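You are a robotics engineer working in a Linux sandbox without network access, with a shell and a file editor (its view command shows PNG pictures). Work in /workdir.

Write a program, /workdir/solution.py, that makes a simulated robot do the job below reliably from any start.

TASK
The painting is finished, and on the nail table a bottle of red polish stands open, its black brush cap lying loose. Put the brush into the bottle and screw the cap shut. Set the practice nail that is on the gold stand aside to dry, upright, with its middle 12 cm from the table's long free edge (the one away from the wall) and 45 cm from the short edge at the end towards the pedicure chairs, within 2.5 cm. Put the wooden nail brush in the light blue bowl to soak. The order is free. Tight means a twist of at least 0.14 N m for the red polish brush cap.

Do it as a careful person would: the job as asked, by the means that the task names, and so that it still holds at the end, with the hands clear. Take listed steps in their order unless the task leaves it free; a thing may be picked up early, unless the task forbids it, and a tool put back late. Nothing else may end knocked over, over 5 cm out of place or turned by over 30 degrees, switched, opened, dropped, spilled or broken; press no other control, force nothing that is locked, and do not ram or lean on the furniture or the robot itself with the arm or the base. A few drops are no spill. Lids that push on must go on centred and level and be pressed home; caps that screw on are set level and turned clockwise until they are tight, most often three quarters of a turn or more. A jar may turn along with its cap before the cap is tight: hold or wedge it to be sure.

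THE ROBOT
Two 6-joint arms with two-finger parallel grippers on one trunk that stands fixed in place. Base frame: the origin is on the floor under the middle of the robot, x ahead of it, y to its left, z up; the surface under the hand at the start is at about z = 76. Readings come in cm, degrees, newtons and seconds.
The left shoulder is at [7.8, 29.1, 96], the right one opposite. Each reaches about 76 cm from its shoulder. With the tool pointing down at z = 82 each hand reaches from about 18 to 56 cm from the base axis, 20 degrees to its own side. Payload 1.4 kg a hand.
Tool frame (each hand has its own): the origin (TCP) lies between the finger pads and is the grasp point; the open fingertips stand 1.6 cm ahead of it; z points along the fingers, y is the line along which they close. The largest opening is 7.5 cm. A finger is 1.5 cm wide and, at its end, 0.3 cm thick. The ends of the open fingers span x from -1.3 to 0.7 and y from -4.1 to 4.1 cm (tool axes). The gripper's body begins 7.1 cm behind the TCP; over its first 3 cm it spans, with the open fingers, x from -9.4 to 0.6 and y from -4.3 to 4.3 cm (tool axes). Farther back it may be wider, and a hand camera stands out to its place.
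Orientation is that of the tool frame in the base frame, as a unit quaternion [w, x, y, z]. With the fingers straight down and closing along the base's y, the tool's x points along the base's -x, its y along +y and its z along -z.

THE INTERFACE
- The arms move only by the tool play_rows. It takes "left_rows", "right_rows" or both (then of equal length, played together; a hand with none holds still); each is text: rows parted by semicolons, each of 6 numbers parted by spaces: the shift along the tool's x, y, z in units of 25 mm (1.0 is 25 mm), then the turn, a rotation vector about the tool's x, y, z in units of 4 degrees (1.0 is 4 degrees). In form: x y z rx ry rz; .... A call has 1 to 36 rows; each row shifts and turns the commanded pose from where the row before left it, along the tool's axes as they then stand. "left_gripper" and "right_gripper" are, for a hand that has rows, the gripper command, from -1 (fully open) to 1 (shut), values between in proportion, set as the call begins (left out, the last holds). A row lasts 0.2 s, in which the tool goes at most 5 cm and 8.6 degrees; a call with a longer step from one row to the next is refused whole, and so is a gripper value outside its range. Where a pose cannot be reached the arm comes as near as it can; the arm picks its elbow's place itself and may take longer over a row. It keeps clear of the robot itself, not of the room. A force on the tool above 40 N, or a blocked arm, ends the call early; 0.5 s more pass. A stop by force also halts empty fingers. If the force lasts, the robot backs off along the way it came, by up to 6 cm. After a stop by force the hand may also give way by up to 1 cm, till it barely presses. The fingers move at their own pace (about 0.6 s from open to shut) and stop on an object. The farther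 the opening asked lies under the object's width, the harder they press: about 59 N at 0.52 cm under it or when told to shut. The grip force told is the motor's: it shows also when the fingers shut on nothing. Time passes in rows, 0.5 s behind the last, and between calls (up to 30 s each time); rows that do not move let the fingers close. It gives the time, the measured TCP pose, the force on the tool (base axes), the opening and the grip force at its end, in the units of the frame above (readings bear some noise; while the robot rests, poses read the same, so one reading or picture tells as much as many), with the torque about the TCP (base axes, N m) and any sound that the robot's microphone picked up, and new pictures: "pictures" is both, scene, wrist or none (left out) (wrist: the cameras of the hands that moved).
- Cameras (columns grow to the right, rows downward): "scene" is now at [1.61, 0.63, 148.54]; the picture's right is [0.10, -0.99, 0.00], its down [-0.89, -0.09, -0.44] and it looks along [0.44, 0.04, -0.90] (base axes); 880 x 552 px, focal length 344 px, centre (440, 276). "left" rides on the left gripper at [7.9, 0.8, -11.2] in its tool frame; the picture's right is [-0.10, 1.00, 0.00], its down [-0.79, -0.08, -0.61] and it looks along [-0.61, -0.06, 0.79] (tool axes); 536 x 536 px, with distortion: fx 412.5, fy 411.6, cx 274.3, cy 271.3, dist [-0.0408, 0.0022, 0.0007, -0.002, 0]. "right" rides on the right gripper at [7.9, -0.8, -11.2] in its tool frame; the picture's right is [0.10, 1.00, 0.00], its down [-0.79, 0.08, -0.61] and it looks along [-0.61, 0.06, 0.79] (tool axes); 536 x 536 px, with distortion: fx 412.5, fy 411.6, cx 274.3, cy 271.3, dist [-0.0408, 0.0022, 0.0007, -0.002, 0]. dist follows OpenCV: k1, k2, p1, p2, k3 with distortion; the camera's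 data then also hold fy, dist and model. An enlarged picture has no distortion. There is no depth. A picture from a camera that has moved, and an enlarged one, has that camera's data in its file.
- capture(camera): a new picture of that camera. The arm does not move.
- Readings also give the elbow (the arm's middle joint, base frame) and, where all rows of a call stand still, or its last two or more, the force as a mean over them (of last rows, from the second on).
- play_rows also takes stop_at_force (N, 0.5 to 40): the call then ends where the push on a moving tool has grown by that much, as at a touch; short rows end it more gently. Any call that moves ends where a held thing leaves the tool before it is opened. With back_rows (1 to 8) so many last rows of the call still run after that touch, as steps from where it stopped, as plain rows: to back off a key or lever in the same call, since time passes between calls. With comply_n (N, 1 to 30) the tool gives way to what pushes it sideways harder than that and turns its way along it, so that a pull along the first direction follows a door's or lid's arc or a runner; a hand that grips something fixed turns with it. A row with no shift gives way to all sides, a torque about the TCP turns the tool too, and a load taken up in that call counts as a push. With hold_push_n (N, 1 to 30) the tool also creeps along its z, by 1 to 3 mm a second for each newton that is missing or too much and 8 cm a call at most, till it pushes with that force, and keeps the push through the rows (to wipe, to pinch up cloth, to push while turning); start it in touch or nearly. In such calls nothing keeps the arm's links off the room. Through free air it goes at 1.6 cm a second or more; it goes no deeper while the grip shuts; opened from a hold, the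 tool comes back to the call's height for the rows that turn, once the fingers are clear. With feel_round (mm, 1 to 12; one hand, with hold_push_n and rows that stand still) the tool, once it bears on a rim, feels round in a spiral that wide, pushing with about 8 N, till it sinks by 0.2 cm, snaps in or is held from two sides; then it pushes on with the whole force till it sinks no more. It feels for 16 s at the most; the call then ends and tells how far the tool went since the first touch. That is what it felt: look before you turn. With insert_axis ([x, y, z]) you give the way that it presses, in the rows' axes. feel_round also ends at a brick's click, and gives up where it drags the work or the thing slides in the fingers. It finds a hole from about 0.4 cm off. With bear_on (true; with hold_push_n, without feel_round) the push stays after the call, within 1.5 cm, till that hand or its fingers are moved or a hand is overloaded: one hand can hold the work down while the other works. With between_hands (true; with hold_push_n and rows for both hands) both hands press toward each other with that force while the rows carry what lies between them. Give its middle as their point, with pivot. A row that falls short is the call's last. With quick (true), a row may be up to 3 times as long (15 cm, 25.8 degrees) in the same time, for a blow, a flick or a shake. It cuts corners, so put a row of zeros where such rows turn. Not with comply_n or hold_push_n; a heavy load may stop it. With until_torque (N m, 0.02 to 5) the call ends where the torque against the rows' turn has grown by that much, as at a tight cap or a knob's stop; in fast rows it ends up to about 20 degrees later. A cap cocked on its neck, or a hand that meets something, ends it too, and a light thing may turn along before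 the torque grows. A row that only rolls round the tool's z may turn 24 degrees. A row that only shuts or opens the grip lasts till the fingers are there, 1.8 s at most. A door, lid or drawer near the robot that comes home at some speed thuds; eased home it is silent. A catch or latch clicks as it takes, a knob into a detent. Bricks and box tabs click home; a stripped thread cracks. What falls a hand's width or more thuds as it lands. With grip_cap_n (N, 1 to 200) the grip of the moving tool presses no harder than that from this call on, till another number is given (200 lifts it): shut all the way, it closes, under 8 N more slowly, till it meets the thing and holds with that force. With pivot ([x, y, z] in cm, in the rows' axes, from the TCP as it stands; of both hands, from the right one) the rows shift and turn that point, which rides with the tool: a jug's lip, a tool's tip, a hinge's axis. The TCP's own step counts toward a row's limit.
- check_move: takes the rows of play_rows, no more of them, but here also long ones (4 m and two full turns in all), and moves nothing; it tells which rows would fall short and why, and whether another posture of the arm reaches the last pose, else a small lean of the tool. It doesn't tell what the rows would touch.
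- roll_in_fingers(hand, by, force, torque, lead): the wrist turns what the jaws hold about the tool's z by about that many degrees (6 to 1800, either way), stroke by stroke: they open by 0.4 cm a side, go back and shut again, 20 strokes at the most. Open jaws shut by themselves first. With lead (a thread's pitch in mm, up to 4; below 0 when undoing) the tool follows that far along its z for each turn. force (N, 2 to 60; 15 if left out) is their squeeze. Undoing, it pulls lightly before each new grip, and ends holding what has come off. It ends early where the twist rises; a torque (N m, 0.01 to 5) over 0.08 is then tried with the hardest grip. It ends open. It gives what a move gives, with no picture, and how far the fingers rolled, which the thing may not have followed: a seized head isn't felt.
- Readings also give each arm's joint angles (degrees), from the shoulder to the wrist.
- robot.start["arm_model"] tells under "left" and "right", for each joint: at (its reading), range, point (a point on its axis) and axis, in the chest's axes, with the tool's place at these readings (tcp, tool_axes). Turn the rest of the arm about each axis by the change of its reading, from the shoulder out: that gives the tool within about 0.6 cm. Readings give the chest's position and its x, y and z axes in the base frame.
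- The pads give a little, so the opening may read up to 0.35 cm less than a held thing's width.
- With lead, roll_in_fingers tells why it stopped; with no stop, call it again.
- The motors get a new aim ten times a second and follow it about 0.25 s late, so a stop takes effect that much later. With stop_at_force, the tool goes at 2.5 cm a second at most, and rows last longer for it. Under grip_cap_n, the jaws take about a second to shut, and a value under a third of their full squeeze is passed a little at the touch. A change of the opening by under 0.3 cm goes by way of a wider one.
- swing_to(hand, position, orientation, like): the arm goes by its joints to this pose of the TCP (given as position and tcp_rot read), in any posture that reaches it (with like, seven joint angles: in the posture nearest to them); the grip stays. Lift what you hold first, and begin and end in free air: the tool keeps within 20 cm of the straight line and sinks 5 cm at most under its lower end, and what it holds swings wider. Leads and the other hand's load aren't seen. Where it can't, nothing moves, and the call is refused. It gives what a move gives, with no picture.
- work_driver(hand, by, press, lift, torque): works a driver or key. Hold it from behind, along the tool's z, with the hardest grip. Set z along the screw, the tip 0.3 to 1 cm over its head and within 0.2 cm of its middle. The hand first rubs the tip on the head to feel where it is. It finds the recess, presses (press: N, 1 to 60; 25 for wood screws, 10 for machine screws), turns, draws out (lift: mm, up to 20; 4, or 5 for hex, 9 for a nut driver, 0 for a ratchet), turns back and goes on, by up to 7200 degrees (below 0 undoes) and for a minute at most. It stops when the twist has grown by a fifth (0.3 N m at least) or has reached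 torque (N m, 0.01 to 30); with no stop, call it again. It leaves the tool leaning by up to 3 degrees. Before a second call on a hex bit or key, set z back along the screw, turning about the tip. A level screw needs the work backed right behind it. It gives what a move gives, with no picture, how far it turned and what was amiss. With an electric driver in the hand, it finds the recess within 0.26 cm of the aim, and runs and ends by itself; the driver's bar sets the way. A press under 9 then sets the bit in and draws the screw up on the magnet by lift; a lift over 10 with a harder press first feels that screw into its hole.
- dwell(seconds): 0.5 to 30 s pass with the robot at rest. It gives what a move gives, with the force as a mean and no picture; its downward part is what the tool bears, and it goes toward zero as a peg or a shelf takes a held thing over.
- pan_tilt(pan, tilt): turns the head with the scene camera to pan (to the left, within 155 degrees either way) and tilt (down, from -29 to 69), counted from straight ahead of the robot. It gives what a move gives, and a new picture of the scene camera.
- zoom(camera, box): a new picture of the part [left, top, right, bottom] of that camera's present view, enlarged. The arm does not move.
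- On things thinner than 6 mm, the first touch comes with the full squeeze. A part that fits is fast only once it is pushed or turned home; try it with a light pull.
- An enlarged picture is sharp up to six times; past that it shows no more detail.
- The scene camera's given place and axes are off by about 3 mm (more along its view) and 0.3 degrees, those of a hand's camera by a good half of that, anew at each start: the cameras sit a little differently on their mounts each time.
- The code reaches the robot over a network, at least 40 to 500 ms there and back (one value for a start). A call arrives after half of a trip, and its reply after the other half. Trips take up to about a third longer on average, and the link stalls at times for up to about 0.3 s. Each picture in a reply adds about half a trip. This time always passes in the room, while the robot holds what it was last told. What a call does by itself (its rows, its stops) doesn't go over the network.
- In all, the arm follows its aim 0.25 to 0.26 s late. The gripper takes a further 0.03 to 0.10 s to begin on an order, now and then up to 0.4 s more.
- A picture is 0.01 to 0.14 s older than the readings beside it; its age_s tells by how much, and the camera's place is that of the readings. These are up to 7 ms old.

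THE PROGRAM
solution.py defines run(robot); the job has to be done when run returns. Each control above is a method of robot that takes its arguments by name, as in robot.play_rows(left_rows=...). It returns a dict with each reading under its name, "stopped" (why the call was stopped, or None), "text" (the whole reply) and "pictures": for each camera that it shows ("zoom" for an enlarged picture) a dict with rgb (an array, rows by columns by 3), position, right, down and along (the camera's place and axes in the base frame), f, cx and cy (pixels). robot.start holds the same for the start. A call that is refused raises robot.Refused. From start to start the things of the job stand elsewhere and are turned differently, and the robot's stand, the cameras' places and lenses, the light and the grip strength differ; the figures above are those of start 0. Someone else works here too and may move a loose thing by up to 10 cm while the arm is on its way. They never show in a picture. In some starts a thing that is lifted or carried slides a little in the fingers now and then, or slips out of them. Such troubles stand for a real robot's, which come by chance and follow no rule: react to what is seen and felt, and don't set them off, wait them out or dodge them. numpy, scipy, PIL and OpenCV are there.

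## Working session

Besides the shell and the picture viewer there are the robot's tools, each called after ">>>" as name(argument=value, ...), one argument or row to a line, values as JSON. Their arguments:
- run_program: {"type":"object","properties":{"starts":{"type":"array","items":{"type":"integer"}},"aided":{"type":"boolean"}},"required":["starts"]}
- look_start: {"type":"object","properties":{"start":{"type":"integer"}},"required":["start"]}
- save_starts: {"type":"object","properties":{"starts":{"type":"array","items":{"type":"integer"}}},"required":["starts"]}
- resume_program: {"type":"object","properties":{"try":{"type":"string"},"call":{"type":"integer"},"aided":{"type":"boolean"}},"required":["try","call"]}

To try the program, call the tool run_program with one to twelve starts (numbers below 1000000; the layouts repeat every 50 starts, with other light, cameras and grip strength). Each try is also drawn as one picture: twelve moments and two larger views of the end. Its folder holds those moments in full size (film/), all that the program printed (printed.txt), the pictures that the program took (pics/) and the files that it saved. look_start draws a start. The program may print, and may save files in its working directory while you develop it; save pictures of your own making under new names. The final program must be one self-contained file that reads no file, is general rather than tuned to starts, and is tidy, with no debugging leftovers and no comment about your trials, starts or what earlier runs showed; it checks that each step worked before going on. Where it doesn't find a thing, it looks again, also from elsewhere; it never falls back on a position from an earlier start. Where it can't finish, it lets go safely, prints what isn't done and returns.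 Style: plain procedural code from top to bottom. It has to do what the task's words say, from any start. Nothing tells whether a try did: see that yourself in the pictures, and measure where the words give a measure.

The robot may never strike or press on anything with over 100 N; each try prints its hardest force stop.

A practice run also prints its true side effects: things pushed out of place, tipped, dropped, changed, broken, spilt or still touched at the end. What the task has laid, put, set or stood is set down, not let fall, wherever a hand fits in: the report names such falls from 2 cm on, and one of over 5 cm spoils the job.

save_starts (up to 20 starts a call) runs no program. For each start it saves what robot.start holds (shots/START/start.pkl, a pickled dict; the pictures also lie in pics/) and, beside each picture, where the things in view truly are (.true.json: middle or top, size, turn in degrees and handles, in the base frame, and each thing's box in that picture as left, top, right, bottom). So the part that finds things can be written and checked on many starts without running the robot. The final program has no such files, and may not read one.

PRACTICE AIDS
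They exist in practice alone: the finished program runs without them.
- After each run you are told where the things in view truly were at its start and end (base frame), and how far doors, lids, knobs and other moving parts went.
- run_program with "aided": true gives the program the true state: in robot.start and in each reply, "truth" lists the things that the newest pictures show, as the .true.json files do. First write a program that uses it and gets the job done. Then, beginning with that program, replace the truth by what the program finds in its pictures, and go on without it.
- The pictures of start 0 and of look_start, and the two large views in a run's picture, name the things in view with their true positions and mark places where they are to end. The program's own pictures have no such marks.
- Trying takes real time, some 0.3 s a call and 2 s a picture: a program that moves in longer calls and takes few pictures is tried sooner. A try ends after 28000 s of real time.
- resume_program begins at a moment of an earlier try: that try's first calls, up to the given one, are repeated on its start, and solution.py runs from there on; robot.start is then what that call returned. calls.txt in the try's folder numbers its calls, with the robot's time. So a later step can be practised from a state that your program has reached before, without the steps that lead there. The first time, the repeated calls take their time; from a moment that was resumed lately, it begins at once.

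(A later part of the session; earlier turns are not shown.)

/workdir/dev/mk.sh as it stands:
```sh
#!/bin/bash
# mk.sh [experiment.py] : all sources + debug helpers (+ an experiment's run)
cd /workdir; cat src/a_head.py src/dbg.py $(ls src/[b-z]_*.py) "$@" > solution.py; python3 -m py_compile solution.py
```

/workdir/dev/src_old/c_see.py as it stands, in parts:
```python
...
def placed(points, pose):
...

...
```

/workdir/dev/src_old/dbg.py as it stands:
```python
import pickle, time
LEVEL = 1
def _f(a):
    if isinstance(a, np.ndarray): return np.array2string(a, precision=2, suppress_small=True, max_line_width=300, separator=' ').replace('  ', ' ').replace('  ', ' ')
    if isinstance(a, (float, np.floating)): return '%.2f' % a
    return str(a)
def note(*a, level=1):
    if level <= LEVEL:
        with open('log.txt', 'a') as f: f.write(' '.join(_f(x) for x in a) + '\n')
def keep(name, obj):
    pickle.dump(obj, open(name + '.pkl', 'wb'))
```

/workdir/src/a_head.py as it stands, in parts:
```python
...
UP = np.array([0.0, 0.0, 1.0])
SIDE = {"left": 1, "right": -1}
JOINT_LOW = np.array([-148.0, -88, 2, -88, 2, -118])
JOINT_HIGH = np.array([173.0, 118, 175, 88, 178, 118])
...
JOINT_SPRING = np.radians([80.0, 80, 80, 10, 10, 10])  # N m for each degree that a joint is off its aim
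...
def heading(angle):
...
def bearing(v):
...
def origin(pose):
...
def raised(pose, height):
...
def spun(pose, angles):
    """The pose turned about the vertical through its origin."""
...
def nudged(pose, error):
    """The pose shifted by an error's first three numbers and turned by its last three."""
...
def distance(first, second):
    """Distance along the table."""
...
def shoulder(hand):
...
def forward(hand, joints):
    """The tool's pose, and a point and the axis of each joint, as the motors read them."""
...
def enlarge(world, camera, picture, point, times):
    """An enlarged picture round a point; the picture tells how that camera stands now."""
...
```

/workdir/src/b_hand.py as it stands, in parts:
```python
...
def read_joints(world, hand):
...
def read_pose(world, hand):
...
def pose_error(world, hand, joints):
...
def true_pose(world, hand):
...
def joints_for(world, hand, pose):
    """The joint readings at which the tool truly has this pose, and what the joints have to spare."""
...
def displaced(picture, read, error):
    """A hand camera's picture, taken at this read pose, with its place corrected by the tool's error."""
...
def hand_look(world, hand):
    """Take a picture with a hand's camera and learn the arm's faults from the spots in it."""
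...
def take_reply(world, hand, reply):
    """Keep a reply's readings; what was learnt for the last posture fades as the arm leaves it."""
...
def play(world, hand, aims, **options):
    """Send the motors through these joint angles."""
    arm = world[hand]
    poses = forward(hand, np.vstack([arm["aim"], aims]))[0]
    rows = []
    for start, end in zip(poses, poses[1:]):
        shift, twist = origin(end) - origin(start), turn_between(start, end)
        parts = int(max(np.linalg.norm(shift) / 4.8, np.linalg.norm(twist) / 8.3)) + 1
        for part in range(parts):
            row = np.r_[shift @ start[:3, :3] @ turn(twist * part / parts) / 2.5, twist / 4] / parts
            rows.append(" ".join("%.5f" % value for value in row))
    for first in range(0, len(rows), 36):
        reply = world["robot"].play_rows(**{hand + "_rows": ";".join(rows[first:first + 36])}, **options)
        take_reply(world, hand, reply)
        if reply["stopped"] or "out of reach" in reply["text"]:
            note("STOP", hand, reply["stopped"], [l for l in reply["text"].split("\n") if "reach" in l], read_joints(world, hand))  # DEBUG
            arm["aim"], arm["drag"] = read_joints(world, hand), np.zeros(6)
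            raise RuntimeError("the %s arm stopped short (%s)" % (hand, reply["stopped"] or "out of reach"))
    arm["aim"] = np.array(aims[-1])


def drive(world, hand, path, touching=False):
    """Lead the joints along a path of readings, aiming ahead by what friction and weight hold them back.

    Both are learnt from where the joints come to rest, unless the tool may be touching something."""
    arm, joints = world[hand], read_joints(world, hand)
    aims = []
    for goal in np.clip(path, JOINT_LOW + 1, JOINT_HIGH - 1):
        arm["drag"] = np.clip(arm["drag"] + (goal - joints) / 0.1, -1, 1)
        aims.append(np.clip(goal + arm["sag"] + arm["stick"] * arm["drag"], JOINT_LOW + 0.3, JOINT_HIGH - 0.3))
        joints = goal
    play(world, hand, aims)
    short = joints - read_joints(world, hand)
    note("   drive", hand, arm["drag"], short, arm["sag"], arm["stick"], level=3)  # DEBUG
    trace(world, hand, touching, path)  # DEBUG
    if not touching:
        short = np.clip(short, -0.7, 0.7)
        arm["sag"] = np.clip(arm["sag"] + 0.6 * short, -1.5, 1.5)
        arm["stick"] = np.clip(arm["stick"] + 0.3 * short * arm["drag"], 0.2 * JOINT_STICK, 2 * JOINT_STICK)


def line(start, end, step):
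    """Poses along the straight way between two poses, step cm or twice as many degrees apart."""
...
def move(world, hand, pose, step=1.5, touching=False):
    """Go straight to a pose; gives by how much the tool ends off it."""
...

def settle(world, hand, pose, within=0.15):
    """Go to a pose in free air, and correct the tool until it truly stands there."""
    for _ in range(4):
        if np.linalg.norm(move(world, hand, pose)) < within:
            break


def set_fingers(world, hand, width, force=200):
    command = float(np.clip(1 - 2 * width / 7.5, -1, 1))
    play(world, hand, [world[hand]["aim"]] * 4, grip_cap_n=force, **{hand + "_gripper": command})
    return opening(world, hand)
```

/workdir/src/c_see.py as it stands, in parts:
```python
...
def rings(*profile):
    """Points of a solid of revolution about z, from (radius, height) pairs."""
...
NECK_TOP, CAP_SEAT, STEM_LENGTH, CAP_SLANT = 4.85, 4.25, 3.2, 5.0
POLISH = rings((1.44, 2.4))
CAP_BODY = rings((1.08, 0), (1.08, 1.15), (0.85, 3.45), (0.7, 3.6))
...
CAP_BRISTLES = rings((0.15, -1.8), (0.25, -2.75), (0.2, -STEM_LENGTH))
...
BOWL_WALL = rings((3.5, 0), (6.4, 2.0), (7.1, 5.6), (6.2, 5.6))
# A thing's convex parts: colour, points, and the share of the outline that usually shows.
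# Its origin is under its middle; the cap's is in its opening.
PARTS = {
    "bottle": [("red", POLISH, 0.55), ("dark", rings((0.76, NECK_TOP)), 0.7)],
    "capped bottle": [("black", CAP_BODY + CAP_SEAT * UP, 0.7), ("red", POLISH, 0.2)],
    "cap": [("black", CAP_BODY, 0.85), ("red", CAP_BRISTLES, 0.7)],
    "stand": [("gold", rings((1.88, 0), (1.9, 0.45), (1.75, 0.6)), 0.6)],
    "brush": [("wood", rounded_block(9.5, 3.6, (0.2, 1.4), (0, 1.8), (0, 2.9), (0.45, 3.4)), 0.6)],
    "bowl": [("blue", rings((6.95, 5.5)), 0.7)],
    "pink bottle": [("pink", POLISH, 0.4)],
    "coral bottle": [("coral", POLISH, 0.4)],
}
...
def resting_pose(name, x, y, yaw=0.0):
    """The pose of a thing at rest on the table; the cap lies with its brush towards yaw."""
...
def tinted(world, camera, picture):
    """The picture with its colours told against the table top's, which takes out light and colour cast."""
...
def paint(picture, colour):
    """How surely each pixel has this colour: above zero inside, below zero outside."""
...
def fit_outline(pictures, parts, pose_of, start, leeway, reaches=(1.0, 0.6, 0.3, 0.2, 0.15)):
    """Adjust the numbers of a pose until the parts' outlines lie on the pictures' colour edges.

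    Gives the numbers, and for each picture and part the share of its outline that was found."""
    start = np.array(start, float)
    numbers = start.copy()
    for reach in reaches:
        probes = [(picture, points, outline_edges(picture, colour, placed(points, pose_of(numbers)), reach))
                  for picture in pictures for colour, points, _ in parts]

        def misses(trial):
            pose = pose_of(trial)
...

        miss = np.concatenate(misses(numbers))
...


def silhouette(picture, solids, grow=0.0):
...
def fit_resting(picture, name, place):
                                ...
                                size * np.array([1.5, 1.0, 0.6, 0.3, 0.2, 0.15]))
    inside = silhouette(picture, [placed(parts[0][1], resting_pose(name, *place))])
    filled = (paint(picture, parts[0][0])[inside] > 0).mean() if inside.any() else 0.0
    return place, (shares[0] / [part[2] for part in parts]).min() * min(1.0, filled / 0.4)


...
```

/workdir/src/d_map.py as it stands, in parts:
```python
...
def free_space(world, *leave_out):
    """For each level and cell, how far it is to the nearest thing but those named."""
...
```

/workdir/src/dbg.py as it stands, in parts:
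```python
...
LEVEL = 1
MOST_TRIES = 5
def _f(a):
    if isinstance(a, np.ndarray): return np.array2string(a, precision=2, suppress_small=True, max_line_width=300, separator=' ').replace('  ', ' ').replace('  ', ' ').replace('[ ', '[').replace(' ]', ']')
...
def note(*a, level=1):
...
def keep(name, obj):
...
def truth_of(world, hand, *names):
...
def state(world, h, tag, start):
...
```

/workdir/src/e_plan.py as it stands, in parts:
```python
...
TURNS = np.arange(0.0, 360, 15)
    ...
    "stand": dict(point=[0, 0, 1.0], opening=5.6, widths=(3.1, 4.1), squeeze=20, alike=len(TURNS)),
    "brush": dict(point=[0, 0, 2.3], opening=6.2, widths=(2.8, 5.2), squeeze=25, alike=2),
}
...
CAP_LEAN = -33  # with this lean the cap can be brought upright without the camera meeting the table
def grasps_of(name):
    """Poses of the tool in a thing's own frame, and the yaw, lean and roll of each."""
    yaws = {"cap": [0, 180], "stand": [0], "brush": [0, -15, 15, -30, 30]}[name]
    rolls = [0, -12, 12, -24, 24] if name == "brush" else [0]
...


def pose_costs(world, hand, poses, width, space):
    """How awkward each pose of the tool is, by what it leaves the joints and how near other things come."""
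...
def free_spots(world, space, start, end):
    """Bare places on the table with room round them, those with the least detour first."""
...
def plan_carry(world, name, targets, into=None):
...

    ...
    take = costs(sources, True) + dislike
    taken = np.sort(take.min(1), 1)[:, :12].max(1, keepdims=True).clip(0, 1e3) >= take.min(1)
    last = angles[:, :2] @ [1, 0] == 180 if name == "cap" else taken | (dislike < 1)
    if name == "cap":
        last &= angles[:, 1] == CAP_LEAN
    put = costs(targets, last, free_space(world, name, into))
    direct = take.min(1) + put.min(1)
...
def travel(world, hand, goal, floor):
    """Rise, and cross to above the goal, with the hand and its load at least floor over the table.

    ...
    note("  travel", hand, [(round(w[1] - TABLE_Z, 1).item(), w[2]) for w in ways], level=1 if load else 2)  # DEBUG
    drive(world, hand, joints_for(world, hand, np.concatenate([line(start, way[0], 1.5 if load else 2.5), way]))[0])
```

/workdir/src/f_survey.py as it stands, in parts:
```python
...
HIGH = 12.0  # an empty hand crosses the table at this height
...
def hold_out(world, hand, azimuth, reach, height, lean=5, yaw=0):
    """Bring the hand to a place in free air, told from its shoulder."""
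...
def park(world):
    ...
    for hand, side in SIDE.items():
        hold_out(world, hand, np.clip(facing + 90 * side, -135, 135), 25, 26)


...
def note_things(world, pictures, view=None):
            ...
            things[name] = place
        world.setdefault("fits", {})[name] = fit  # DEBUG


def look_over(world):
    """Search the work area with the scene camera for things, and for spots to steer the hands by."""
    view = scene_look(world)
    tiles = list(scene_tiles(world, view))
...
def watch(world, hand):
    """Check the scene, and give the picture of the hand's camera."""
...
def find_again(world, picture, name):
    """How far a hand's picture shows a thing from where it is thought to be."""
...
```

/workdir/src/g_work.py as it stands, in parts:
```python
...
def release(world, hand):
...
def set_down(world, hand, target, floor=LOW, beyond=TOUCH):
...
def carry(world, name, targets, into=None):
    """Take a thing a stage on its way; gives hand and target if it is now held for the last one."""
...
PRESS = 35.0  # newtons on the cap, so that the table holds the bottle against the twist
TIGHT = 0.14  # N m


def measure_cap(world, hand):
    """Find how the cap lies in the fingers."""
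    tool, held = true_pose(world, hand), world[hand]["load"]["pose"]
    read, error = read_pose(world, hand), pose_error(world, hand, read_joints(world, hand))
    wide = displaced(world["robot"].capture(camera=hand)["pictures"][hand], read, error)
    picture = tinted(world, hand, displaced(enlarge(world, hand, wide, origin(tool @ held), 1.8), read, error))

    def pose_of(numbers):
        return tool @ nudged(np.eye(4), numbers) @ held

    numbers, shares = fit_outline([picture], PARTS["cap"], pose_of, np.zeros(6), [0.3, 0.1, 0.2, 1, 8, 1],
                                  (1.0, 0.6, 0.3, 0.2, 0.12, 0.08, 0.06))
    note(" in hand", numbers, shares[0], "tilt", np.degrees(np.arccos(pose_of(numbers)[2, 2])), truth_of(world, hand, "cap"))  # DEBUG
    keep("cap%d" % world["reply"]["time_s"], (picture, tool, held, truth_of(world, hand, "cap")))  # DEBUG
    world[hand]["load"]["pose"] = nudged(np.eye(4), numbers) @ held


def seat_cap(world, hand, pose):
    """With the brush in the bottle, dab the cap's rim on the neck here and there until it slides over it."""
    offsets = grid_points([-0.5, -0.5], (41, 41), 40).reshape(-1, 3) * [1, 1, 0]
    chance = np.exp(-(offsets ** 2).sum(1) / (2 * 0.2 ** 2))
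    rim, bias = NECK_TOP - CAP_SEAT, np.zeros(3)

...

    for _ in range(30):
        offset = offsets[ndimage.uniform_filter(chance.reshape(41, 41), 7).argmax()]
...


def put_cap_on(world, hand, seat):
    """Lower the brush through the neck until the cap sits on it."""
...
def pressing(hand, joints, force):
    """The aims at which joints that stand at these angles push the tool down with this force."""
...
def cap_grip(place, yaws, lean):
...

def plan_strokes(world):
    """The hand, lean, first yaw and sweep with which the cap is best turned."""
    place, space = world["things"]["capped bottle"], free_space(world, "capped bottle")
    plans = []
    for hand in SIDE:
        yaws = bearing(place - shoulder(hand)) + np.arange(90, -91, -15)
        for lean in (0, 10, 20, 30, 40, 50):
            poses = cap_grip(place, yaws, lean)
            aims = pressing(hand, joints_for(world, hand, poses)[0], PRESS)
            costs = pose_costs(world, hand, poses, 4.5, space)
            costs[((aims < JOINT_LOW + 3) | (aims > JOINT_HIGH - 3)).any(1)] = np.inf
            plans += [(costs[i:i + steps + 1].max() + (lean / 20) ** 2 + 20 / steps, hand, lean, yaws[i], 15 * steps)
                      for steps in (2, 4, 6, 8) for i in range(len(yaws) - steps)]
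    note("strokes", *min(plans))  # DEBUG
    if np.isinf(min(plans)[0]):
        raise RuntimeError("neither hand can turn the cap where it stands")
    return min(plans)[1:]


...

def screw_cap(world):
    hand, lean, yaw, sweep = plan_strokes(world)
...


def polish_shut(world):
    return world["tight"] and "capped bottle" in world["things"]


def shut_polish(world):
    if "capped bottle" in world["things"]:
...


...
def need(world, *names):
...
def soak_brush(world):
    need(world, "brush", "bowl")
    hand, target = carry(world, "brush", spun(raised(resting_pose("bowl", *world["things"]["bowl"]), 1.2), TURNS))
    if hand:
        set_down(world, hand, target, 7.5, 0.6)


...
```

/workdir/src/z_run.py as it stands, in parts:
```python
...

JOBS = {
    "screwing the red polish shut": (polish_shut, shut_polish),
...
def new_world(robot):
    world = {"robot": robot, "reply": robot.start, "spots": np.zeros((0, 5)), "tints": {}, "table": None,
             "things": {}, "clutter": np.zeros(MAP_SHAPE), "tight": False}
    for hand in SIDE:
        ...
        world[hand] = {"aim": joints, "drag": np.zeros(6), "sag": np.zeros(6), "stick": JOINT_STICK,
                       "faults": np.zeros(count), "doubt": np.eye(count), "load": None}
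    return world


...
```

```bash
cd /workdir && grep -h -A1 STOP runs/02*/log.txt | head; grep -v ^look runs/020_start28/log.txt | head -60; cat runs/024_start28/log.txt | grep -v ^look | tail -64 | cut -c1-200 | grep -v "^      " | head -30
```

```text
STOP right stopped in row 8 (right hand): the arm was blocked; the commanded pose is now the measured one [] [12.8 58.5 57.3 36. 61.1 -43.8]
SETBACK 204.70 the right arm stopped short (stopped in row 8 (right hand): the arm was blocked; the commanded pose is now the measured one)
STOP right None ['right hand out of reach, approached as far as the arm can: row 1 (row 1: joint 4 at its end (1 is at the shoulder); short by 1.4 cm and 1.0 degrees)'] [-86.2 -2.5 88. 87.7 97.4 2.7]
SETBACK 219.30 the right arm stopped short (out of reach)
--
STOP right stopped in row 8 (right hand): the arm was blocked; the commanded pose is now the measured one [] [12.5 58.2 57.7 35.9 60.6 -43.2]
SETBACK 272.20 the right arm stopped short (stopped in row 8 (right hand): the arm was blocked; the commanded pose is now the measured one)
--
STOP right None ['right hand out of reach, approached as far as the arm can: row 1 (row 1: joint 4 at its end (1 is at the shoulder); short by 1.4 cm and 1.0 degrees)'] [-86.1 -2.9 88. 87.7 96.3 3.1]
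SETBACK 283.30 the right arm stopped short (out of reach)
survey | bottle [34. -6.5 5.3] 1.43 | cap [40.4 -15. 88.9] 1.14 | stand [56.2 -21.9 -7.4] 1.09 | brush [63.2 -3.3 169.6] 1.43 | bowl [40.2 -39.7 -0.7] 1.32 | pink bottle [54.8 -5.1 -2.1] 1.45 | coral bottle [60.9 -12.2 1.1] 1.25
 direct cap right [180. -33. 0.] 4.68
  again cap [0.07 -0.04 1.08] 0.72 2
  again cap [0.06 -0.04 0.98] 0.40 0
 grip cap 2.08 [0.07 0.07 0.15]
  travel right [(3.0, 0), (3.0, 4), (3.0, 8), (3.0, 12)]
 in hand [-0.11 -0.09 -0.01 0.3 -3.17 -0.31] [0.34 0.45] tilt 92.64 [(40.1, -15.1, 80.0, 1.0, 95)]
  travel right [(6.8, 0), (6.8, 4), (6.8, 8), (8.8, 12)]
 hover 6 [(33.7, -6.3, 84.4, 174.0, 1), (33.9, -6.3, 78.4, 85.0, 0)]
  lower 2.90 [-0.14 -0. -0.13] [(33.6, -6.3, 83.1, 174.0, 0), (33.9, -6.3, 78.5, 85.0, 0)]
  lower 0.90 [0.04 0. 0.01] [(33.8, -6.2, 81.3, 174.0, 1), (33.9, -6.3, 78.4, 85.0, 0)]
  lower -0.30 [0.73 0.67 1.1] [(34.6, -5.5, 81.3, 175.0, 3), (34.3, -5.9, 78.7, 86.0, 13)]
SETBACK 109.80 the brush does not go into the neck
  travel right [(8.0, 0), (8.0, 4), (8.0, 8), (8.0, 12)]
  travel right [(8.0, 0), (8.0, 4), (8.0, 8), (8.0, 12)]
 down [0.17 0.28 0.52]
survey | capped bottle [61.1 -12.2 -9.6] 0.55 | stand [56.2 -21.9 -7.6] 1.09 | brush [63.3 -3.3 169.6] 1.43 | bowl [40.2 -39.7 -1.] 1.25 | pink bottle [54.9 -5.1 -2.2] 1.45 | coral bottle [60.9 -12.2 1.] 1.25
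strokes 15.60 right 40 62.93 90
  again capped bottle [0.02 -0.38 -2.14] 0.00 8
SETBACK 150.40 the capped bottle is not where it was seen
survey | stand [56.2 -21.9 -8.9] 1.12 | brush [63.3 -3.3 169.7] 1.43 | bowl [40.2 -39.7 -3.] 1.41 | pink bottle [54.8 -5.2 0.9] 1.45 | coral bottle [60.9 -12.2 -3.] 1.29 | capped bottle [61.1 -12.2 -17.7] 0.55
strokes 15.56 right 40 62.93 90
  again capped bottle [0.14 -0.18 7.3] 0.39 11
  again capped bottle [-0. -0.35 1.39] 1.07 5
STOP right stopped in row 8 (right hand): the arm was blocked; the commanded pose is now the measured one [] [12.8 58.5 57.3 36. 61.1 -43.8]
SETBACK 204.70 the right arm stopped short (stopped in row 8 (right hand): the arm was blocked; the commanded pose is now the measured one)
STOP right None ['right hand out of reach, approached as far as the arm can: row 1 (row 1: joint 4 at its end (1 is at the shoulder); short by 1.4 cm and 1.0 degrees)'] [-86.2 -2.5 88. 87.7 97.4 2.7]
SETBACK 219.30 the right arm stopped short (out of reach)
survey | stand [56.2 -21.9 -7.8] 1.12 | brush [63.3 -3.3 169.6] 1.43 | bowl [40.2 -39.7 -1.4] 1.32 | pink bottle [54.9 -5.1 0.5] 1.45 | coral bottle [60.8 -12.2 0.6] 1.25 | capped bottle [60.9 -12.1 -24.3] 0.55
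strokes 15.51 right 40 63.01 90
  again capped bottle [0.1 -0.18 -9.98] 0.31 11
  again capped bottle [-0.06 -0.35 12.88] 1.14 4
STOP right stopped in row 8 (right hand): the arm was blocked; the commanded pose is now the measured one [] [12.5 58.2 57.7 35.9 60.6 -43.2]
SETBACK 272.20 the right arm stopped short (stopped in row 8 (right hand): the arm was blocked; the commanded pose is now the measured one)
survey | capped bottle [61. -12.1 -13.6] 0.55 | stand [56.2 -21.9 -5.3] 1.09 | brush [63.3 -3.3 169.6] 1.43 | bowl [40.2 -39.7 1.] 1.29 | pink bottle [54.9 -5.2 0.6] 1.41 | coral bottle [60.8 -12.2 -5.8] 1.25
strokes 14.46 right 40 63.00 60
STOP right None ['right hand out of reach, approached as far as the arm can: row 1 (row 1: joint 4 at its end (1 is at the shoulder); short by 1.4 cm and 1.0 degrees)'] [-86.1 -2.9 88. 87.7 96.3 3.1]
SETBACK 283.30 the right arm stopped short (out of reach)
survey | stand [56.2 -21.9 -5.1] 1.09 | brush [63.2 -3.3 169.6] 1.43 | bowl [40.2 -39.7 -1.6] 1.29 | pink bottle [54.9 -5.2 1.7] 1.45 | coral bottle [60.8 -12.2 -0.7] 1.25 | capped bottle [61. -12.2 -15.8] 0.62
plan brush inf 17.01 [8.45 8.03] [inf 4.37]
 relay right [15. 40. 0.] [45. -20. 76.] 6.04
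  again brush [0.15 0.2 1.2] 0.55 5
  again brush [0.28 -0.05 -5.45] 0.65 0
 grip brush 3.56 [-0.04 0.06 -0.49]
  travel right [(9.0, 0), (9.5, 4), (9.0, 8), (9.0, 12)]
 down [5.02 5.55 0.38]
STOP right stopped in row 1 (right hand): the force on the tool passed its limit at 40 N (the readings are from after the stop); the commanded pose is now the measured one [] [15.4 71.1 39.3 90.1 90.3 116.5]
SETBACK 376.40 the right arm stopped short (stopped in row 1 (right hand): the force on the tool passed its limit at 40 N (the readings are from after the stop); the commanded pose is now the measured one)
survey | stand [56.2 -21.9 -2.7] 1.04 | brush [54. -13.6 69.2] 1.38 | bowl [40.2 -39.7 1.8] 1.34 | pink bottle [54.9 -5.2 1.1] 1.41 | coral bottle [60.8 -12.2 -4.6] 1.21
plan brush 9.59 12.98 [10.93 4.41] [inf 4.37]
 direct brush right [-15. 28. 0.] 9.59
  again brush [-0.02 -0.09 -1.3] 1.67 7
  again brush [0. -0.03 -1.48] 1.64 5
 grip brush 3.54 [0.22 0.09 0.01]
  travel right [(8.0, 0), (8.0, 4), (8.0, 8), (8.0, 12)]
 down [0.69 -0.19 1.02]
survey | stand [56.2 -21.9 -8.] 1.15 | brush [41.3 -40.9 167.5] 1.12 | bowl [40.2 -39.7 -1.9] 1.36 | pink bottle [54.8 -5.2 0.8] 1.45 | coral bottle [60.8 -12.2 -0.7] 1.29
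 direct stand right [0. 28. 0.] 3.71
  again stand [-0.08 0.06 -3.5] 1.38 11
  again stand [-0.08 0.05 10.94] 1.15 2
  dab [0.12 0.07] [0.13 0.04 0.99] 0.61 [(34.1, -6.1, 81.1, 178.0, 2), (33.9, -6.3, 78.5, 85.0, 0)]
  dab [-0.2 0.07] [-0.06 0.12 0.94] 0.73 [(33.9, -5.9, 81.1, 175.0, 2), (33.9, -6.3, 78.5, 85.0, 1)]
  dab [-0.22 0.05] [-0.15 0.07 0.89] 0.72 [(33.8, -6.1, 81.1, 175.0, 2), (33.9, -6.3, 78.4, 85.0, 0)]
  dab [0.12 0.2] [0.05 0.14 0.84] 0.77 [(34.0, -6.0, 81.1, 175.0, 2), (34.0, -6.2, 78.5, 85.0, 1)]
  dab [-0.03 -0.25] [0.05 -0.28 0.94] 0.76 [(33.9, -6.2, 81.2, 175.0, 2), (33.9, -6.2, 78.5, 85.0, 2)]
  dab [0.25 -0.1] [0.22 -0.03 1.14] 0.75 [(34.2, -6.1, 81.2, 175.0, 2), (33.9, -6.3, 78.4, 85.0, 0)]
  dab [-0.12 -0.25] [-0.24 -0.23 0.87] 0.80 [(33.7, -6.3, 81.2, 175.0, 2), (33.9, -6.3, 78.5, 86.0, 2)]
  dab [0.22 0.18] [0.19 0.1 1.01] 0.77 [(34.0, -6.1, 81.1, 175.0, 2), (33.8, -6.3, 78.5, 86.0, 0)]
  dab [-0.28 -0.03] [-0.23 -0.04 1.06] 0.79 [(34.0, -6.1, 81.2, 175.0, 2), (34.0, -6.3, 78.5, 86.0, 4)]
  dab [-0.08 -0.22] [-0.05 -0.21 0.93] 0.19 [(33.7, -6.3, 80.6, 175.0, 2), (33.7, -6.4, 78.5, 86.0, 2)]
  0 10 [0. 0.08 -0.17] [0.1 -0.3] [1. 0.2 10.7] -0.02 w 2.04 (33.8, -6.4, 78.4, 86.0, 0) 80.50 rel 89.00
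  0 18 [-0.04 0.06 -0.26] [0.3 -0.4] [-0.7 0.1 18.9] -0.01 w 2.04 (33.8, -6.4, 78.4, 86.0, 0) 80.50 rel 89.00
  0 24 [-0.09 0.13 -0.31] [0.4 -0.3] [1. -0.5 24.7] 0.02 w 2.04 (33.8, -6.4, 78.4, 86.0, 0) 80.50 rel 89.00
  0 28 [-0.17 -0.07 -0.44] [0.5 -0.2] [0. 0.3 28.4] -0.01 w 2.04 (33.8, -6.4, 78.4, 86.0, 0) 80.50 rel 89.00
  0 32 [-0.33 -0.1 -0.71] [0.9 0.1] [2.4 1.5 31.1] 0.06 w 2.04 (33.8, -6.4, 78.4, 86.0, 0) 80.50 rel 89.00
  0 35 [-0.39 -0.09 -0.85] [1.1 0.2] [0.7 0. 33.6] 0.04 w 2.04 (33.8, -6.4, 78.4, 86.0, 0) 80.50 rel 89.00
  0 38 [-0.36 -0.13 -0.87] [1.1 0.2] [-0.2 0.4 35.] 0.01 w 2.04 (33.8, -6.4, 78.4, 86.0, 0) 80.50 rel 89.00
  20 10 [-0.03 -0.14 -0.12] [0.1 0.3] [-1.1 0.9 10.8] -0.03 w 2.03 (33.8, -6.5, 78.5, 86.0, 1) 80.50 rel 89.00
  20 18 [-0.14 -0.18 -0.21] [0.5 0.1] [1.3 1.4 19.9] 0.04 w 2.03 (33.8, -6.5, 78.4, 86.0, 0) 80.50 rel 88.00
  20 24 [-0.41 -0.32 -0.39] [0.9 0.6] [0.8 -0.1 24.3] 0.02 w 2.03 (33.8, -6.5, 78.4, 86.0, 0) 80.50 rel 88.00
  20 28 [-0.58 -0.51 -0.79] [1.6 0.9] [0.2 0.1 25.5] 0.02 w 2.03 (33.8, -6.5, 78.4, 86.0, 0) 80.50 rel 88.00
  20 32 [-0.66 -0.5 -0.81] [1.7 0.8] [1.7 1.3 30.] 0.09 w 2.03 (33.8, -6.5, 78.4, 86.0, 0) 80.50 rel 88.00
  20 35 [-0.68 -0.54 -0.83] [1.6 0.9] [2.7 1.4 33.5] 0.04 w 2.03 (33.8, -6.5, 78.4, 86.0, 0) 80.50 rel 88.00
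  20 38 [-0.71 -0.55 -0.85] [1.7 1.] [-1.1 -0.8 35.8] 0.00 w 2.03 (33.8, -6.5, 78.4, 86.0, 0) 80.50 rel 88.00
  30 10 [-0.09 -0.07 -0.17] [0.3 0.1] [1. 1. 12.] 0.00 w 2.02 (33.9, -6.4, 78.5, 86.0, 1) 80.50 rel 89.00
  30 18 [-0.25 -0.29 -0.31] [0.9 0.3] [-0.4 1.5 19.8] -0.06 w 2.02 (33.9, -6.4, 78.4, 86.0, 0) 80.50 rel 89.00
  30 24 [-0.63 -0.43 -0.76] [1.6 0.7] [1. 0.3 23.] 0.06 w 2.02 (33.9, -6.4, 78.4, 86.0, 0) 80.50 rel 88.00
  30 28 [-0.71 -0.47 -0.9] [1.7 0.8] [1.9 0.2 26.7] 0.00 w 2.02 (33.9, -6.4, 78.4, 86.0, 0) 80.50 rel 88.00
  30 32 [-0.75 -0.49 -0.94] [1.8 0.8] [0.9 0.6 30.4] 0.05 w 2.02 (33.9, -6.4, 78.4, 86.0, 0) 80.50 rel 88.00
  30 35 [-0.79 -0.53 -0.97] [1.9 0.9] [1.3 1.9 31.9] 0.05 w 2.02 (33.9, -6.4, 78.4, 86.0, 0) 80.50 rel 88.00
```

```bash
cd /workdir && cat > dev/e7.py <<'E'


def run(robot):
    world=new_world(robot); hand='right'
    hold_out(world,hand,0,35,20,10)
    note('a',world[hand]['aim']-read_joints(world,hand))
    print(world['reply']['text'])
    # make the command differ from the aim
    world['reply']=robot.play_rows(right_rows='0.6 0.4 0 0.5 0.5 0;0 0 0 0 0 0')
    note('b',world[hand]['aim']-read_joints(world,hand))
    pose=forward(hand,world[hand]['aim'])[0]
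    x,y,z,w=Rotation.from_matrix(pose[:3,:3]).as_quat()
    world['reply']=robot.swing_to(hand=hand,position=[float(v) for v in origin(pose)],orientation=[float(v) for v in (w,x,y,z)])
    print(world['reply']['text'])
    note('c',world[hand]['aim']-read_joints(world,hand))
    q=world[hand]['aim'].copy()
    for d in (4,0,-4,0):
        play(world,hand,[q+d,q+d]); note(d,world[hand]['aim']-read_joints(world,hand))
    hand='left'
    hold_out(world,hand,0,35,20,10); q=world[hand]['aim'].copy()
    for d in (4,0,-4,0):
        play(world,hand,[q+d,q+d]); note(d,world[hand]['aim']-read_joints(world,hand))
E
dev/mk.sh dev/e7.py
```

```text
(no output)
```

>>> run_program(
  starts=[28],
  aided=true,
)

```text
start 28: the program ran to its end; ended at 17 s after 12 calls; force stops 0; side effects: none; picture: runs/025_start28/film.png
truly, at the start (base frame, cm): red polish middle [33.9, -6.3, 78.4], turned 85.0 degrees; practice nail on the gold stand middle [55.9, -21.6, 77.3], turned -172.0 degrees; nail table top [60.5, -12.5, 76.0], turned 0.0 degrees; nail brush middle [63.1, -3.1, 77.7], turned -10.0 degrees; soak bowl middle [40.2, -39.6, 78.8], turned -28.0 degrees; red polish brush cap middle [40.3, -15.1, 77.1], turned 0.0 degrees; practice nail on the grey stand middle [54.7, -28.5, 77.3], turned 0.0 degrees; pink polish brush cap middle [55.0, -5.0, 80.2], turned -90.0 degrees; coral polish brush cap middle [61.0, -12.0, 80.2], turned -70.0 degrees; practice nail on the black stand middle [55.9, -36.0, 77.3], turned 0.0 degrees; pink polish middle [55.0, -5.0, 78.4], turned -90.0 degrees; coral polish middle [61.0, -12.0, 78.4], turned -70.0 degrees; practice nail on the green stand middle [65.0, -25.0, 77.3], turned 0.0 degrees; practice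 nail on the blue stand middle [67.0, -34.0, 77.3], turned 0.0 degrees
truly, at the end (base frame, cm): red polish middle [33.9, -6.3, 78.4], turned 85.0 degrees; practice nail on the gold stand middle [55.9, -21.6, 77.3], turned -172.0 degrees; nail table top [60.5, -12.5, 76.0], turned 0.0 degrees; nail brush middle [63.1, -3.1, 77.7], turned -10.0 degrees; soak bowl middle [40.2, -39.6, 78.8], turned -28.0 degrees; red polish brush cap middle [40.3, -15.1, 77.1], turned 0.0 degrees; practice nail on the grey stand middle [54.7, -28.5, 77.3], turned 0.0 degrees; practice nail on the black stand middle [55.9, -36.0, 77.3], turned 0.0 degrees; coral polish brush cap middle [61.0, -12.0, 80.2], turned -70.0 degrees; practice nail on the green stand middle [65.0, -25.0, 77.3], turned 0.0 degrees; pink polish brush cap middle [55.0, -5.0, 80.2], turned -90.0 degrees; coral polish middle [61.0, -12.0, 78.4], turned -70.0 degrees; practice nail on the blue stand middle [67.0, -34.0, 77.3], turned 0.0 degrees; yellow hand towel middle [63.7, 43.2, 76.3], its own corners [[48.3, 28.2, 76.3], [76.5, 27.7, 76.3], [78.1, 56.4, 76.3], [49.8, 57.0, 76.3]], 100% lying open; pink polish middle [55.0, -5.0, 78.4], turned -90.0 degrees; nail lamp key middle [71.0, 15.0, 85.9], slid to -0.0 (shut 0.0, open 0.2)
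truly, parts that move: nail lamp key slides from 0 (shut) to 2 (open) mm: -0 at the start, -0 to -0 on the way, -0 at the end
time_s: 2.0
left_position: [26.86, 3.6, 100.93]
left_tcp_rot: [-0.003, 0.003, 1.0, -0.004]
left_contact_force: [0.4, -0.2, -0.3]
left_ft_torque: [0.01, -0.01, -0.03]
left_grip_width: 7.49
left_grasp_force: 0.0
left_joint angles: [46.0, 21.4, 0.0, 72.4, 86.0, 89.4, 45.7]
left_elbow: [14.22, 21.45, 120.58]
right_position: [41.2, -29.97, 97.25]
right_tcp_rot: [0.089, 0.003, 0.996, -0.001]
right_contact_force: [1.5, -0.3, 1.0]
right_ft_torque: [0.01, 0.08, -0.03]
right_grip_width: 7.47
right_grasp_force: 0.0
right_joint angles: [0.1, 17.7, 0.0, 84.9, 67.2, 90.2, 0.4]
right_elbow: [16.07, -30.19, 121.13]
right joints allow a turn about the tool's z of: [120.0, -120.0]
chest position: [0.01, 0.0, 96.0]
chest axes: [[1.0, 0.0, 0.0], [0.0, 1.0, 0.0], [0.0, 0.0, 1.0]]
head pan, tilt: [7.0, 56.9]
time_s: 4.0
left_position: [26.86, 3.6, 100.93]
left_tcp_rot: [-0.003, 0.003, 1.0, -0.004]
left_contact_force: [-0.7, -0.3, -0.3]
left_ft_torque: [-0.02, -0.03, 0.0]
left_grip_width: 7.49
left_grasp_force: 0.1
left_joint angles: [46.0, 21.4, 0.0, 72.4, 86.0, 89.4, 45.7]
left_elbow: [14.22, 21.45, 120.58]
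right_position: [41.02, -30.18, 97.02]
right_tcp_rot: [0.086, -0.001, 0.996, -0.005]
right_contact_force: [-4.6, 0.5, -2.6]
right_ft_torque: [0.01, 0.02, -0.06]
right_grip_width: 7.47
right_grasp_force: 0.1
right_joint angles: [0.0, 17.6, 0.0, 85.6, 66.9, 90.6, -0.1]
right_elbow: [16.15, -29.82, 121.23]
chest position: [0.01, 0.0, 96.0]
chest axes: [[1.0, 0.0, 0.0], [0.0, 1.0, 0.0], [0.0, 0.0, 1.0]]
head pan, tilt: [7.0, 56.9]
```

```bash
cd /workdir && cat runs/025*/log.txt
```

```text
a [-0.23 0.38 0. -0.26 0.08 -0.65]
b [-2.33 0.58 -2.4 -0.56 -1.92 -2.35]
c [-0.13 0.48 -0.7 0.04 -0.32 -0.15]
4 [0.17 0.58 0.4 0.14 0.28 0.35]
0 [-0.13 -0.82 -0.3 -0.06 -0.52 -0.45]
-4 [-0.13 -0.62 -0.3 -0.16 -0.42 -0.25]
0 [0.17 0.68 0.1 0.44 0.28 0.35]
4 [0.07 0.48 0.03 0.22 0.38 0.25]
0 [-0.23 -0.72 -0.17 -0.28 -0.42 -0.55]
-4 [-0.33 -0.42 -0.57 0.02 -0.42 -0.25]
0 [0.27 0.28 0.23 0.42 0.58 0.35]
```

```bash
cd /workdir && cat > dev/ed.py <<'E'
def sub(p,*pairs):
    p='/workdir/src/'+p; s=open(p).read()
    for a,b in zip(pairs[::2],pairs[1::2]):
        assert s.count(a)==1,(p,s.count(a),a)
        s=s.replace(a,b)
    open(p,'w').write(s)
def fn(p,name,new):
    import re
    p='/workdir/src/'+p; s=open(p).read()
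    m=re.search(r'^def %s\(.*?(?=\n\n\n|\Z)'%name,s,re.S|re.M); assert m,name
    s=s[:m.start()]+new.strip('\n')+s[m.end():] if new else s[:m.start()]+s[m.end()+3:]
    open(p,'w').write(s)
E
python3 - <<'E'
exec(open('/workdir/dev/ed.py').read())
sub('dbg.py','MOST_TRIES = 5\n','')
sub('z_run.py','JOBS = {','MOST_TRIES = 12  # stages and retries that one job may take\nJOBS = {','"load": None}','"load": None, "stopped": False}','"tight": False}','"tight": False, "home": None}','range(30)','range(3 * MOST_TRIES)')
sub('b_hand.py','arm["aim"], arm["drag"] = read_joints(world, hand), np.zeros(6)','arm.update(aim=read_joints(world, hand), drag=np.zeros(6), stopped=True)',
'def drive(','''def restate_aim(world, hand):
    """A stop leaves the motors' aim unsure; in free air, give it anew as a whole pose."""
    pose = forward(hand, world[hand]["aim"])[0]
    world[hand]["stopped"] = False
    rotation = np.roll(Rotation.from_matrix(pose[:3, :3]).as_quat(), 1)
    take_reply(world, hand, world["robot"].swing_to(hand=hand, position=origin(pose).tolist(), orientation=rotation.tolist()))


def drive(''','-1.5, 1.5)','-3, 3)')
fn('b_hand.py','settle','''
def settle(world, hand, pose, within=0.15):
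    """Go to a pose in free air, and correct the tool until it truly stands there."""
    for _ in range(4):
        miss = np.linalg.norm(move(world, hand, pose))
        if miss < within:
            return
    if miss > 1:
        raise RuntimeError("the %s hand does not get to its place" % hand)
''')
sub('e_plan.py','''np.concatenate([line(start, way[0], 1.5 if load else 2.5), way]))[0])
''','''np.concatenate([line(start, way[0], 1.5 if load else 2.5), way]))[0])
    if world[hand]["stopped"]:
        restate_aim(world, hand)
''','''    "brush": dict(''','''    "capped bottle": dict(point=[0, 0, 1.9], opening=5.6, widths=(2.9, 3.8), squeeze=25, alike=len(TURNS)),
    "brush": dict(''','''{"cap": [0, 180], "stand": [0], "brush": [0, -15, 15, -30, 30]}[name]''','''{"cap": [0, 180], "brush": [0, -15, 15, -30, 30]}.get(name, [0])''',
'''    taken = np.sort(take.min(1), 1)[:, :12].max(1, keepdims=True).clip(0, 1e3) >= take.min(1)
    last = angles[:, :2] @ [1, 0] == 180 if name == "cap" else taken | (dislike < 1)
    if name == "cap":
        last &= angles[:, 1] == CAP_LEAN
''','''    taken = np.isfinite(take.min(1)) & (take.min(1).argsort(1).argsort(1) < 12)
    last = (angles == [180, CAP_LEAN, 0]).all(1) if name == "cap" else taken | (dislike < 1)
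''')
sub('f_survey.py','135), 25, 26)','135), 29, 26, 20)')
# parts: usual outline share and least fill
sub('c_see.py','''# A thing's convex parts: colour, points, and the share of the outline that usually shows.''','''# A thing's convex parts: colour, points, and the shares of the outline and of the inside that usually show it.''',
'''[("red", POLISH, 0.55), ("dark", rings((0.76, NECK_TOP)), 0.7)]''','''[("red", POLISH, 0.55, 0.4), ("dark", rings((0.76, NECK_TOP)), 0.7, 0.1)]''',
'''[("black", CAP_BODY + CAP_SEAT * UP, 0.7), ("red", POLISH, 0.2)]''','''[("black", CAP_BODY + CAP_SEAT * UP, 0.7, 0.4), ("red", POLISH, 0.2, 0.25)]''',
'''[("black", CAP_BODY, 0.85), ("red", CAP_BRISTLES, 0.7)]''','''[("black", CAP_BODY, 0.85, 0.4), ("red", CAP_BRISTLES, 0.7, 0.3)]''',
'(1.75, 0.6)), 0.6)]','(1.75, 0.6)), 0.6, 0.4)]','(0.45, 3.4)), 0.6)]','(0.45, 3.4)), 0.6, 0.4)]','5.5)), 0.7)]','5.5)), 0.7, 0.4)]','("pink", POLISH, 0.4)','("pink", POLISH, 0.4, 0.4)','("coral", POLISH, 0.4)','("coral", POLISH, 0.4, 0.4)',
'for colour, points, _ in parts]','for colour, points, *_ in parts]',
'''    inside = silhouette(picture, [placed(parts[0][1], resting_pose(name, *place))])
    filled = (paint(picture, parts[0][0])[inside] > 0).mean() if inside.any() else 0.0
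    return place, (shares[0] / [part[2] for part in parts]).min() * min(1.0, filled / 0.4)''',
'''    fits = []
    for share, (colour, points, usual_share, usual_fill) in zip(shares[0], parts):
        inside = silhouette(picture, [placed(points, resting_pose(name, *place))])
        fill = (paint(picture, colour)[inside] > 0).sum() / max(inside.sum(), 1)
        fits.append(share / usual_share * min(1.0, fill / usual_fill))
        note("    part", name, colour, place, share, fill, level=3)  # DEBUG
    return place, min(fits)''')
sub('f_survey.py','''        world.setdefault("fits", {})[name] = fit  # DEBUG
''','''        world.setdefault("fits", {})[name] = fit  # DEBUG
    for name, rival in (("capped bottle", "coral bottle"), ("capped bottle", "pink bottle"),
                        ("bottle", "capped bottle"), ("cap", "capped bottle")):
        if name in things and rival in things and distance(things[name], things[rival]) < 2:
            del things[name]
''')
fn('g_work.py','measure_cap','''
def measure_cap(world, hand):
    """Find how the cap lies in the fingers; gives by how much its tip was off."""
    tool, held = true_pose(world, hand), world[hand]["load"]["pose"]
    read, error = read_pose(world, hand), pose_error(world, hand, read_joints(world, hand))
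    wide = displaced(world["robot"].capture(camera=hand)["pictures"][hand], read, error)
    picture = tinted(world, hand, displaced(enlarge(world, hand, wide, origin(tool @ held), 1.8), read, error))

    def pose_of(numbers):
        return tool @ nudged(np.eye(4), numbers) @ held

    numbers, shares = fit_outline([picture], PARTS["cap"], pose_of, np.zeros(6), [0.5, 0.3, 0.5, 2, 8, 2],
                                  (1.0, 0.6, 0.3, 0.2, 0.12, 0.08, 0.06))
    note(" in hand", numbers, shares[0], "tilt", np.degrees(np.arccos(pose_of(numbers)[2, 2])), truth_of(world, hand, "cap"))  # DEBUG
    keep("cap%d" % world["reply"]["time_s"], (picture, tool, held, truth_of(world, hand, "cap")))  # DEBUG
    world[hand]["load"]["pose"] = nudged(np.eye(4), numbers) @ held
''')
sub('g_work.py','''    seat_cap(world, hand, pose)
    release(world, hand)
''','''    try:
        seat_cap(world, hand, pose)
    finally:
        release(world, hand)  # once the thread has caught, the bottle would come along with the cap
''')
fn('g_work.py','plan_strokes','''
def plan_strokes(world):
    """The hand, lean, first yaw and sweep with which the cap is best turned, or None."""
    place, space = world["things"]["capped bottle"], free_space(world, "capped bottle")
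    plans = []
    for hand in SIDE:
        yaws = bearing(place - shoulder(hand)) + np.arange(90, -91, -15)
        for lean in (0, 10, 20, 25, 30):
            poses = cap_grip(place, yaws, lean)
            joints = joints_for(world, hand, poses)[0]
            aims = pressing(hand, joints, PRESS)
            costs = pose_costs(world, hand, poses, 4.5, space)
            costs[((aims < JOINT_LOW + 3) | (aims > JOINT_HIGH - 3) | (abs(aims - joints) > MOST_LAG)).any(1)] = np.inf
            plans += [(costs[i:i + steps + 1].max() + (lean / 20) ** 2 + 20 / steps, hand, lean, yaws[i], 15 * steps)
                      for steps in (4, 6, 8) for i in range(len(yaws) - steps)]
    note("strokes", *min(plans))  # DEBUG
    return min(plans)[1:] if np.isfinite(min(plans)[0]) else None
''')
fn('g_work.py','stroke','''
def stroke(world, hand, lean, yaw, sweep):
    """Grip the cap, press the bottle onto the table and turn; gives the twist after every 30 degrees."""
    path = joints_for(world, hand, cap_grip(world["things"]["capped bottle"], yaw - np.arange(0, sweep + 1, 5), lean))[0]
    twists, step = [], 0
    try:
        if not 1.4 < set_fingers(world, hand, 0) < 2.5:
            raise RuntimeError("the fingers have not got hold of the cap")
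        start = true_pose(world, hand)  # DEBUG
        drive(world, hand, pressing(hand, path[0], np.linspace(3, PRESS, 8)), touching=True)
        loaded = path + read_joints(world, hand) - path[0]  # the gears' play is taken up
        state(world, hand, "press", start)  # DEBUG
        for step in range(6, len(path), 6):
            drive(world, hand, pressing(hand, loaded[step - 5:step + 1], PRESS), touching=True)
            lag = pressing(hand, loaded[step], PRESS) - pressing(hand, read_joints(world, hand), PRESS)
            twists.append(JOINT_SPRING * lag @ (path[step] - path[step - 1]) / 5)
            state(world, hand, "  %.2f" % twists[-1], start)  # DEBUG
    finally:
        drive(world, hand, np.linspace(world[hand]["aim"], path[step], 8), touching=True)
        set_fingers(world, hand, 4.5)
    return np.array(twists)
''')
fn('g_work.py','screw_cap','''
def screw_cap(world, hand, lean, yaw, sweep):
    """Turn the cap for more than its thread's length, and check that the twist has risen to tight."""
    things = world["things"]
    pose = cap_grip(things["capped bottle"], yaw, lean)
    travel(world, hand, pose, HIGH)
    set_fingers(world, hand, 4.5)
    find_again(world, watch(world, hand), "capped bottle")
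    settle(world, hand, raised(pose, 3.5), 0.4)
    twists = []
    for turned in range(sweep, 2 * THREAD + 1, sweep):
        move(world, hand, pose)
        things["capped bottle"] += find_again(world, tinted(world, hand, hand_look(world, hand)), "capped bottle")
        pose = cap_grip(things["capped bottle"], yaw, lean)
        settle(world, hand, pose, 0.1)
        twists.append(stroke(world, hand, lean, yaw, sweep))
        rise = (twists[-1] - np.mean(twists[:2], 0)).mean()
        note(" stroke", turned, twists[-1], rise)  # DEBUG
        if turned - sweep >= THREAD and rise >= TIGHT:
            world["tight"] = True
            return
        way_back = cap_grip(things["capped bottle"], yaw + np.arange(-sweep, 1, 7.5), lean)
        drive(world, hand, joints_for(world, hand, way_back)[0])
    raise RuntimeError("the cap does not get tight")
''')
fn('g_work.py','polish_shut','''
def polish_shut(world):
    place = world["things"].get("capped bottle")
    return world["tight"] and place is not None and (world["home"] is None or distance(place, world["home"]) < 2)
''')
fn('g_work.py','shut_polish','''
def shift_bottle(world, places):
    hand, target = carry(world, "capped bottle", np.concatenate([spun(resting_pose("bottle", *place[:2]), TURNS) for place in places]))
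    if hand:
        set_down(world, hand, target)


def shut_polish(world):
    """Do the next stage: cap on, bottle nearer if it is too far off to press on, cap tight, bottle back."""
    place = world["things"].get("capped bottle")
    if place is None:
        need(world, "bottle", "cap")
        world["tight"] = False
        seats = spun(raised(resting_pose("bottle", *world["things"]["bottle"]), CAP_SEAT), TURNS)
        hand, seat = carry(world, "cap", seats, "bottle")
        if hand:
            put_cap_on(world, hand, seat)
    elif world["tight"]:
        shift_bottle(world, [world["home"]])
    elif strokes := plan_strokes(world):
        screw_cap(world, *strokes)
    else:
        if world["home"] is None:
            world["home"] = place
        near = min(map(shoulder, SIDE), key=lambda point: distance(point, place))
        handy = near + 47 * heading(bearing(place - near))
        shift_bottle(world, free_spots(world, free_space(world, "capped bottle"), handy, handy)[0][:2])
''')
sub('g_work.py','TIGHT = 0.14  # N m\n','TIGHT = 0.14  # N m\nTHREAD = 360  # degrees from seated to shut\nMOST_LAG = 17.0  # a joint held farther off its aim counts as blocked\n','*world["things"]["bowl"]), 1.2)','*world["things"]["bowl"]), 1.7)','7.5, 0.6)','7.5, 0.4)')
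E
python3 --version; dev/mk.sh; cat > dev/lg.sh <<'E'
#!/bin/bash
# lg.sh RUN [grep -v pattern]
cd /workdir; for d in runs/$1*; do echo "== $d"; grep -Ev "^look|${2:-^XXX}" $d/log.txt | cut -c1-230; done
E
chmod +x dev/lg.sh
```

```text
Python 3.13.15
```

>>> run_program(
  starts=[28],
  aided=true,
)

```text
start 28: the program ran to its end; ended at 457 s after 335 calls; force stops 0; side effects: none; picture: runs/026_start28/film.png
truly, at the start (base frame, cm): red polish middle [33.9, -6.3, 78.4], turned 85.0 degrees; practice nail on the gold stand middle [55.9, -21.6, 77.3], turned -172.0 degrees; nail table top [60.5, -12.5, 76.0], turned 0.0 degrees; nail brush middle [63.1, -3.1, 77.7], turned -10.0 degrees; soak bowl middle [40.2, -39.6, 78.8], turned -28.0 degrees; red polish brush cap middle [40.3, -15.1, 77.1], turned 0.0 degrees; practice nail on the grey stand middle [54.7, -28.5, 77.3], turned 0.0 degrees; pink polish brush cap middle [55.0, -5.0, 80.2], turned -90.0 degrees; coral polish brush cap middle [61.0, -12.0, 80.2], turned -70.0 degrees; practice nail on the black stand middle [55.9, -36.0, 77.3], turned 0.0 degrees; pink polish middle [55.0, -5.0, 78.4], turned -90.0 degrees; coral polish middle [61.0, -12.0, 78.4], turned -70.0 degrees; practice nail on the green stand middle [65.0, -25.0, 77.3], turned 0.0 degrees; practice nail on the blue stand middle [67.0, -34.0, 77.3], turned 0.0 degrees
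truly, at the end (base frame, cm): red polish middle [33.0, -6.9, 78.4], turned -40.0 degrees; practice nail on the gold stand middle [35.1, 15.0, 77.3], turned 166.0 degrees; nail table top [60.5, -12.5, 76.0], turned 0.0 degrees; nail brush middle [40.3, -39.5, 79.4], turned 58.0 degrees; soak bowl middle [40.2, -39.6, 78.8], turned -28.0 degrees
truly, parts that move: nail lamp key slides from 0 (shut) to 2 (open) mm: -0 at the start, -0 to -0 on the way, -0 at the end
All three jobs are done.
```

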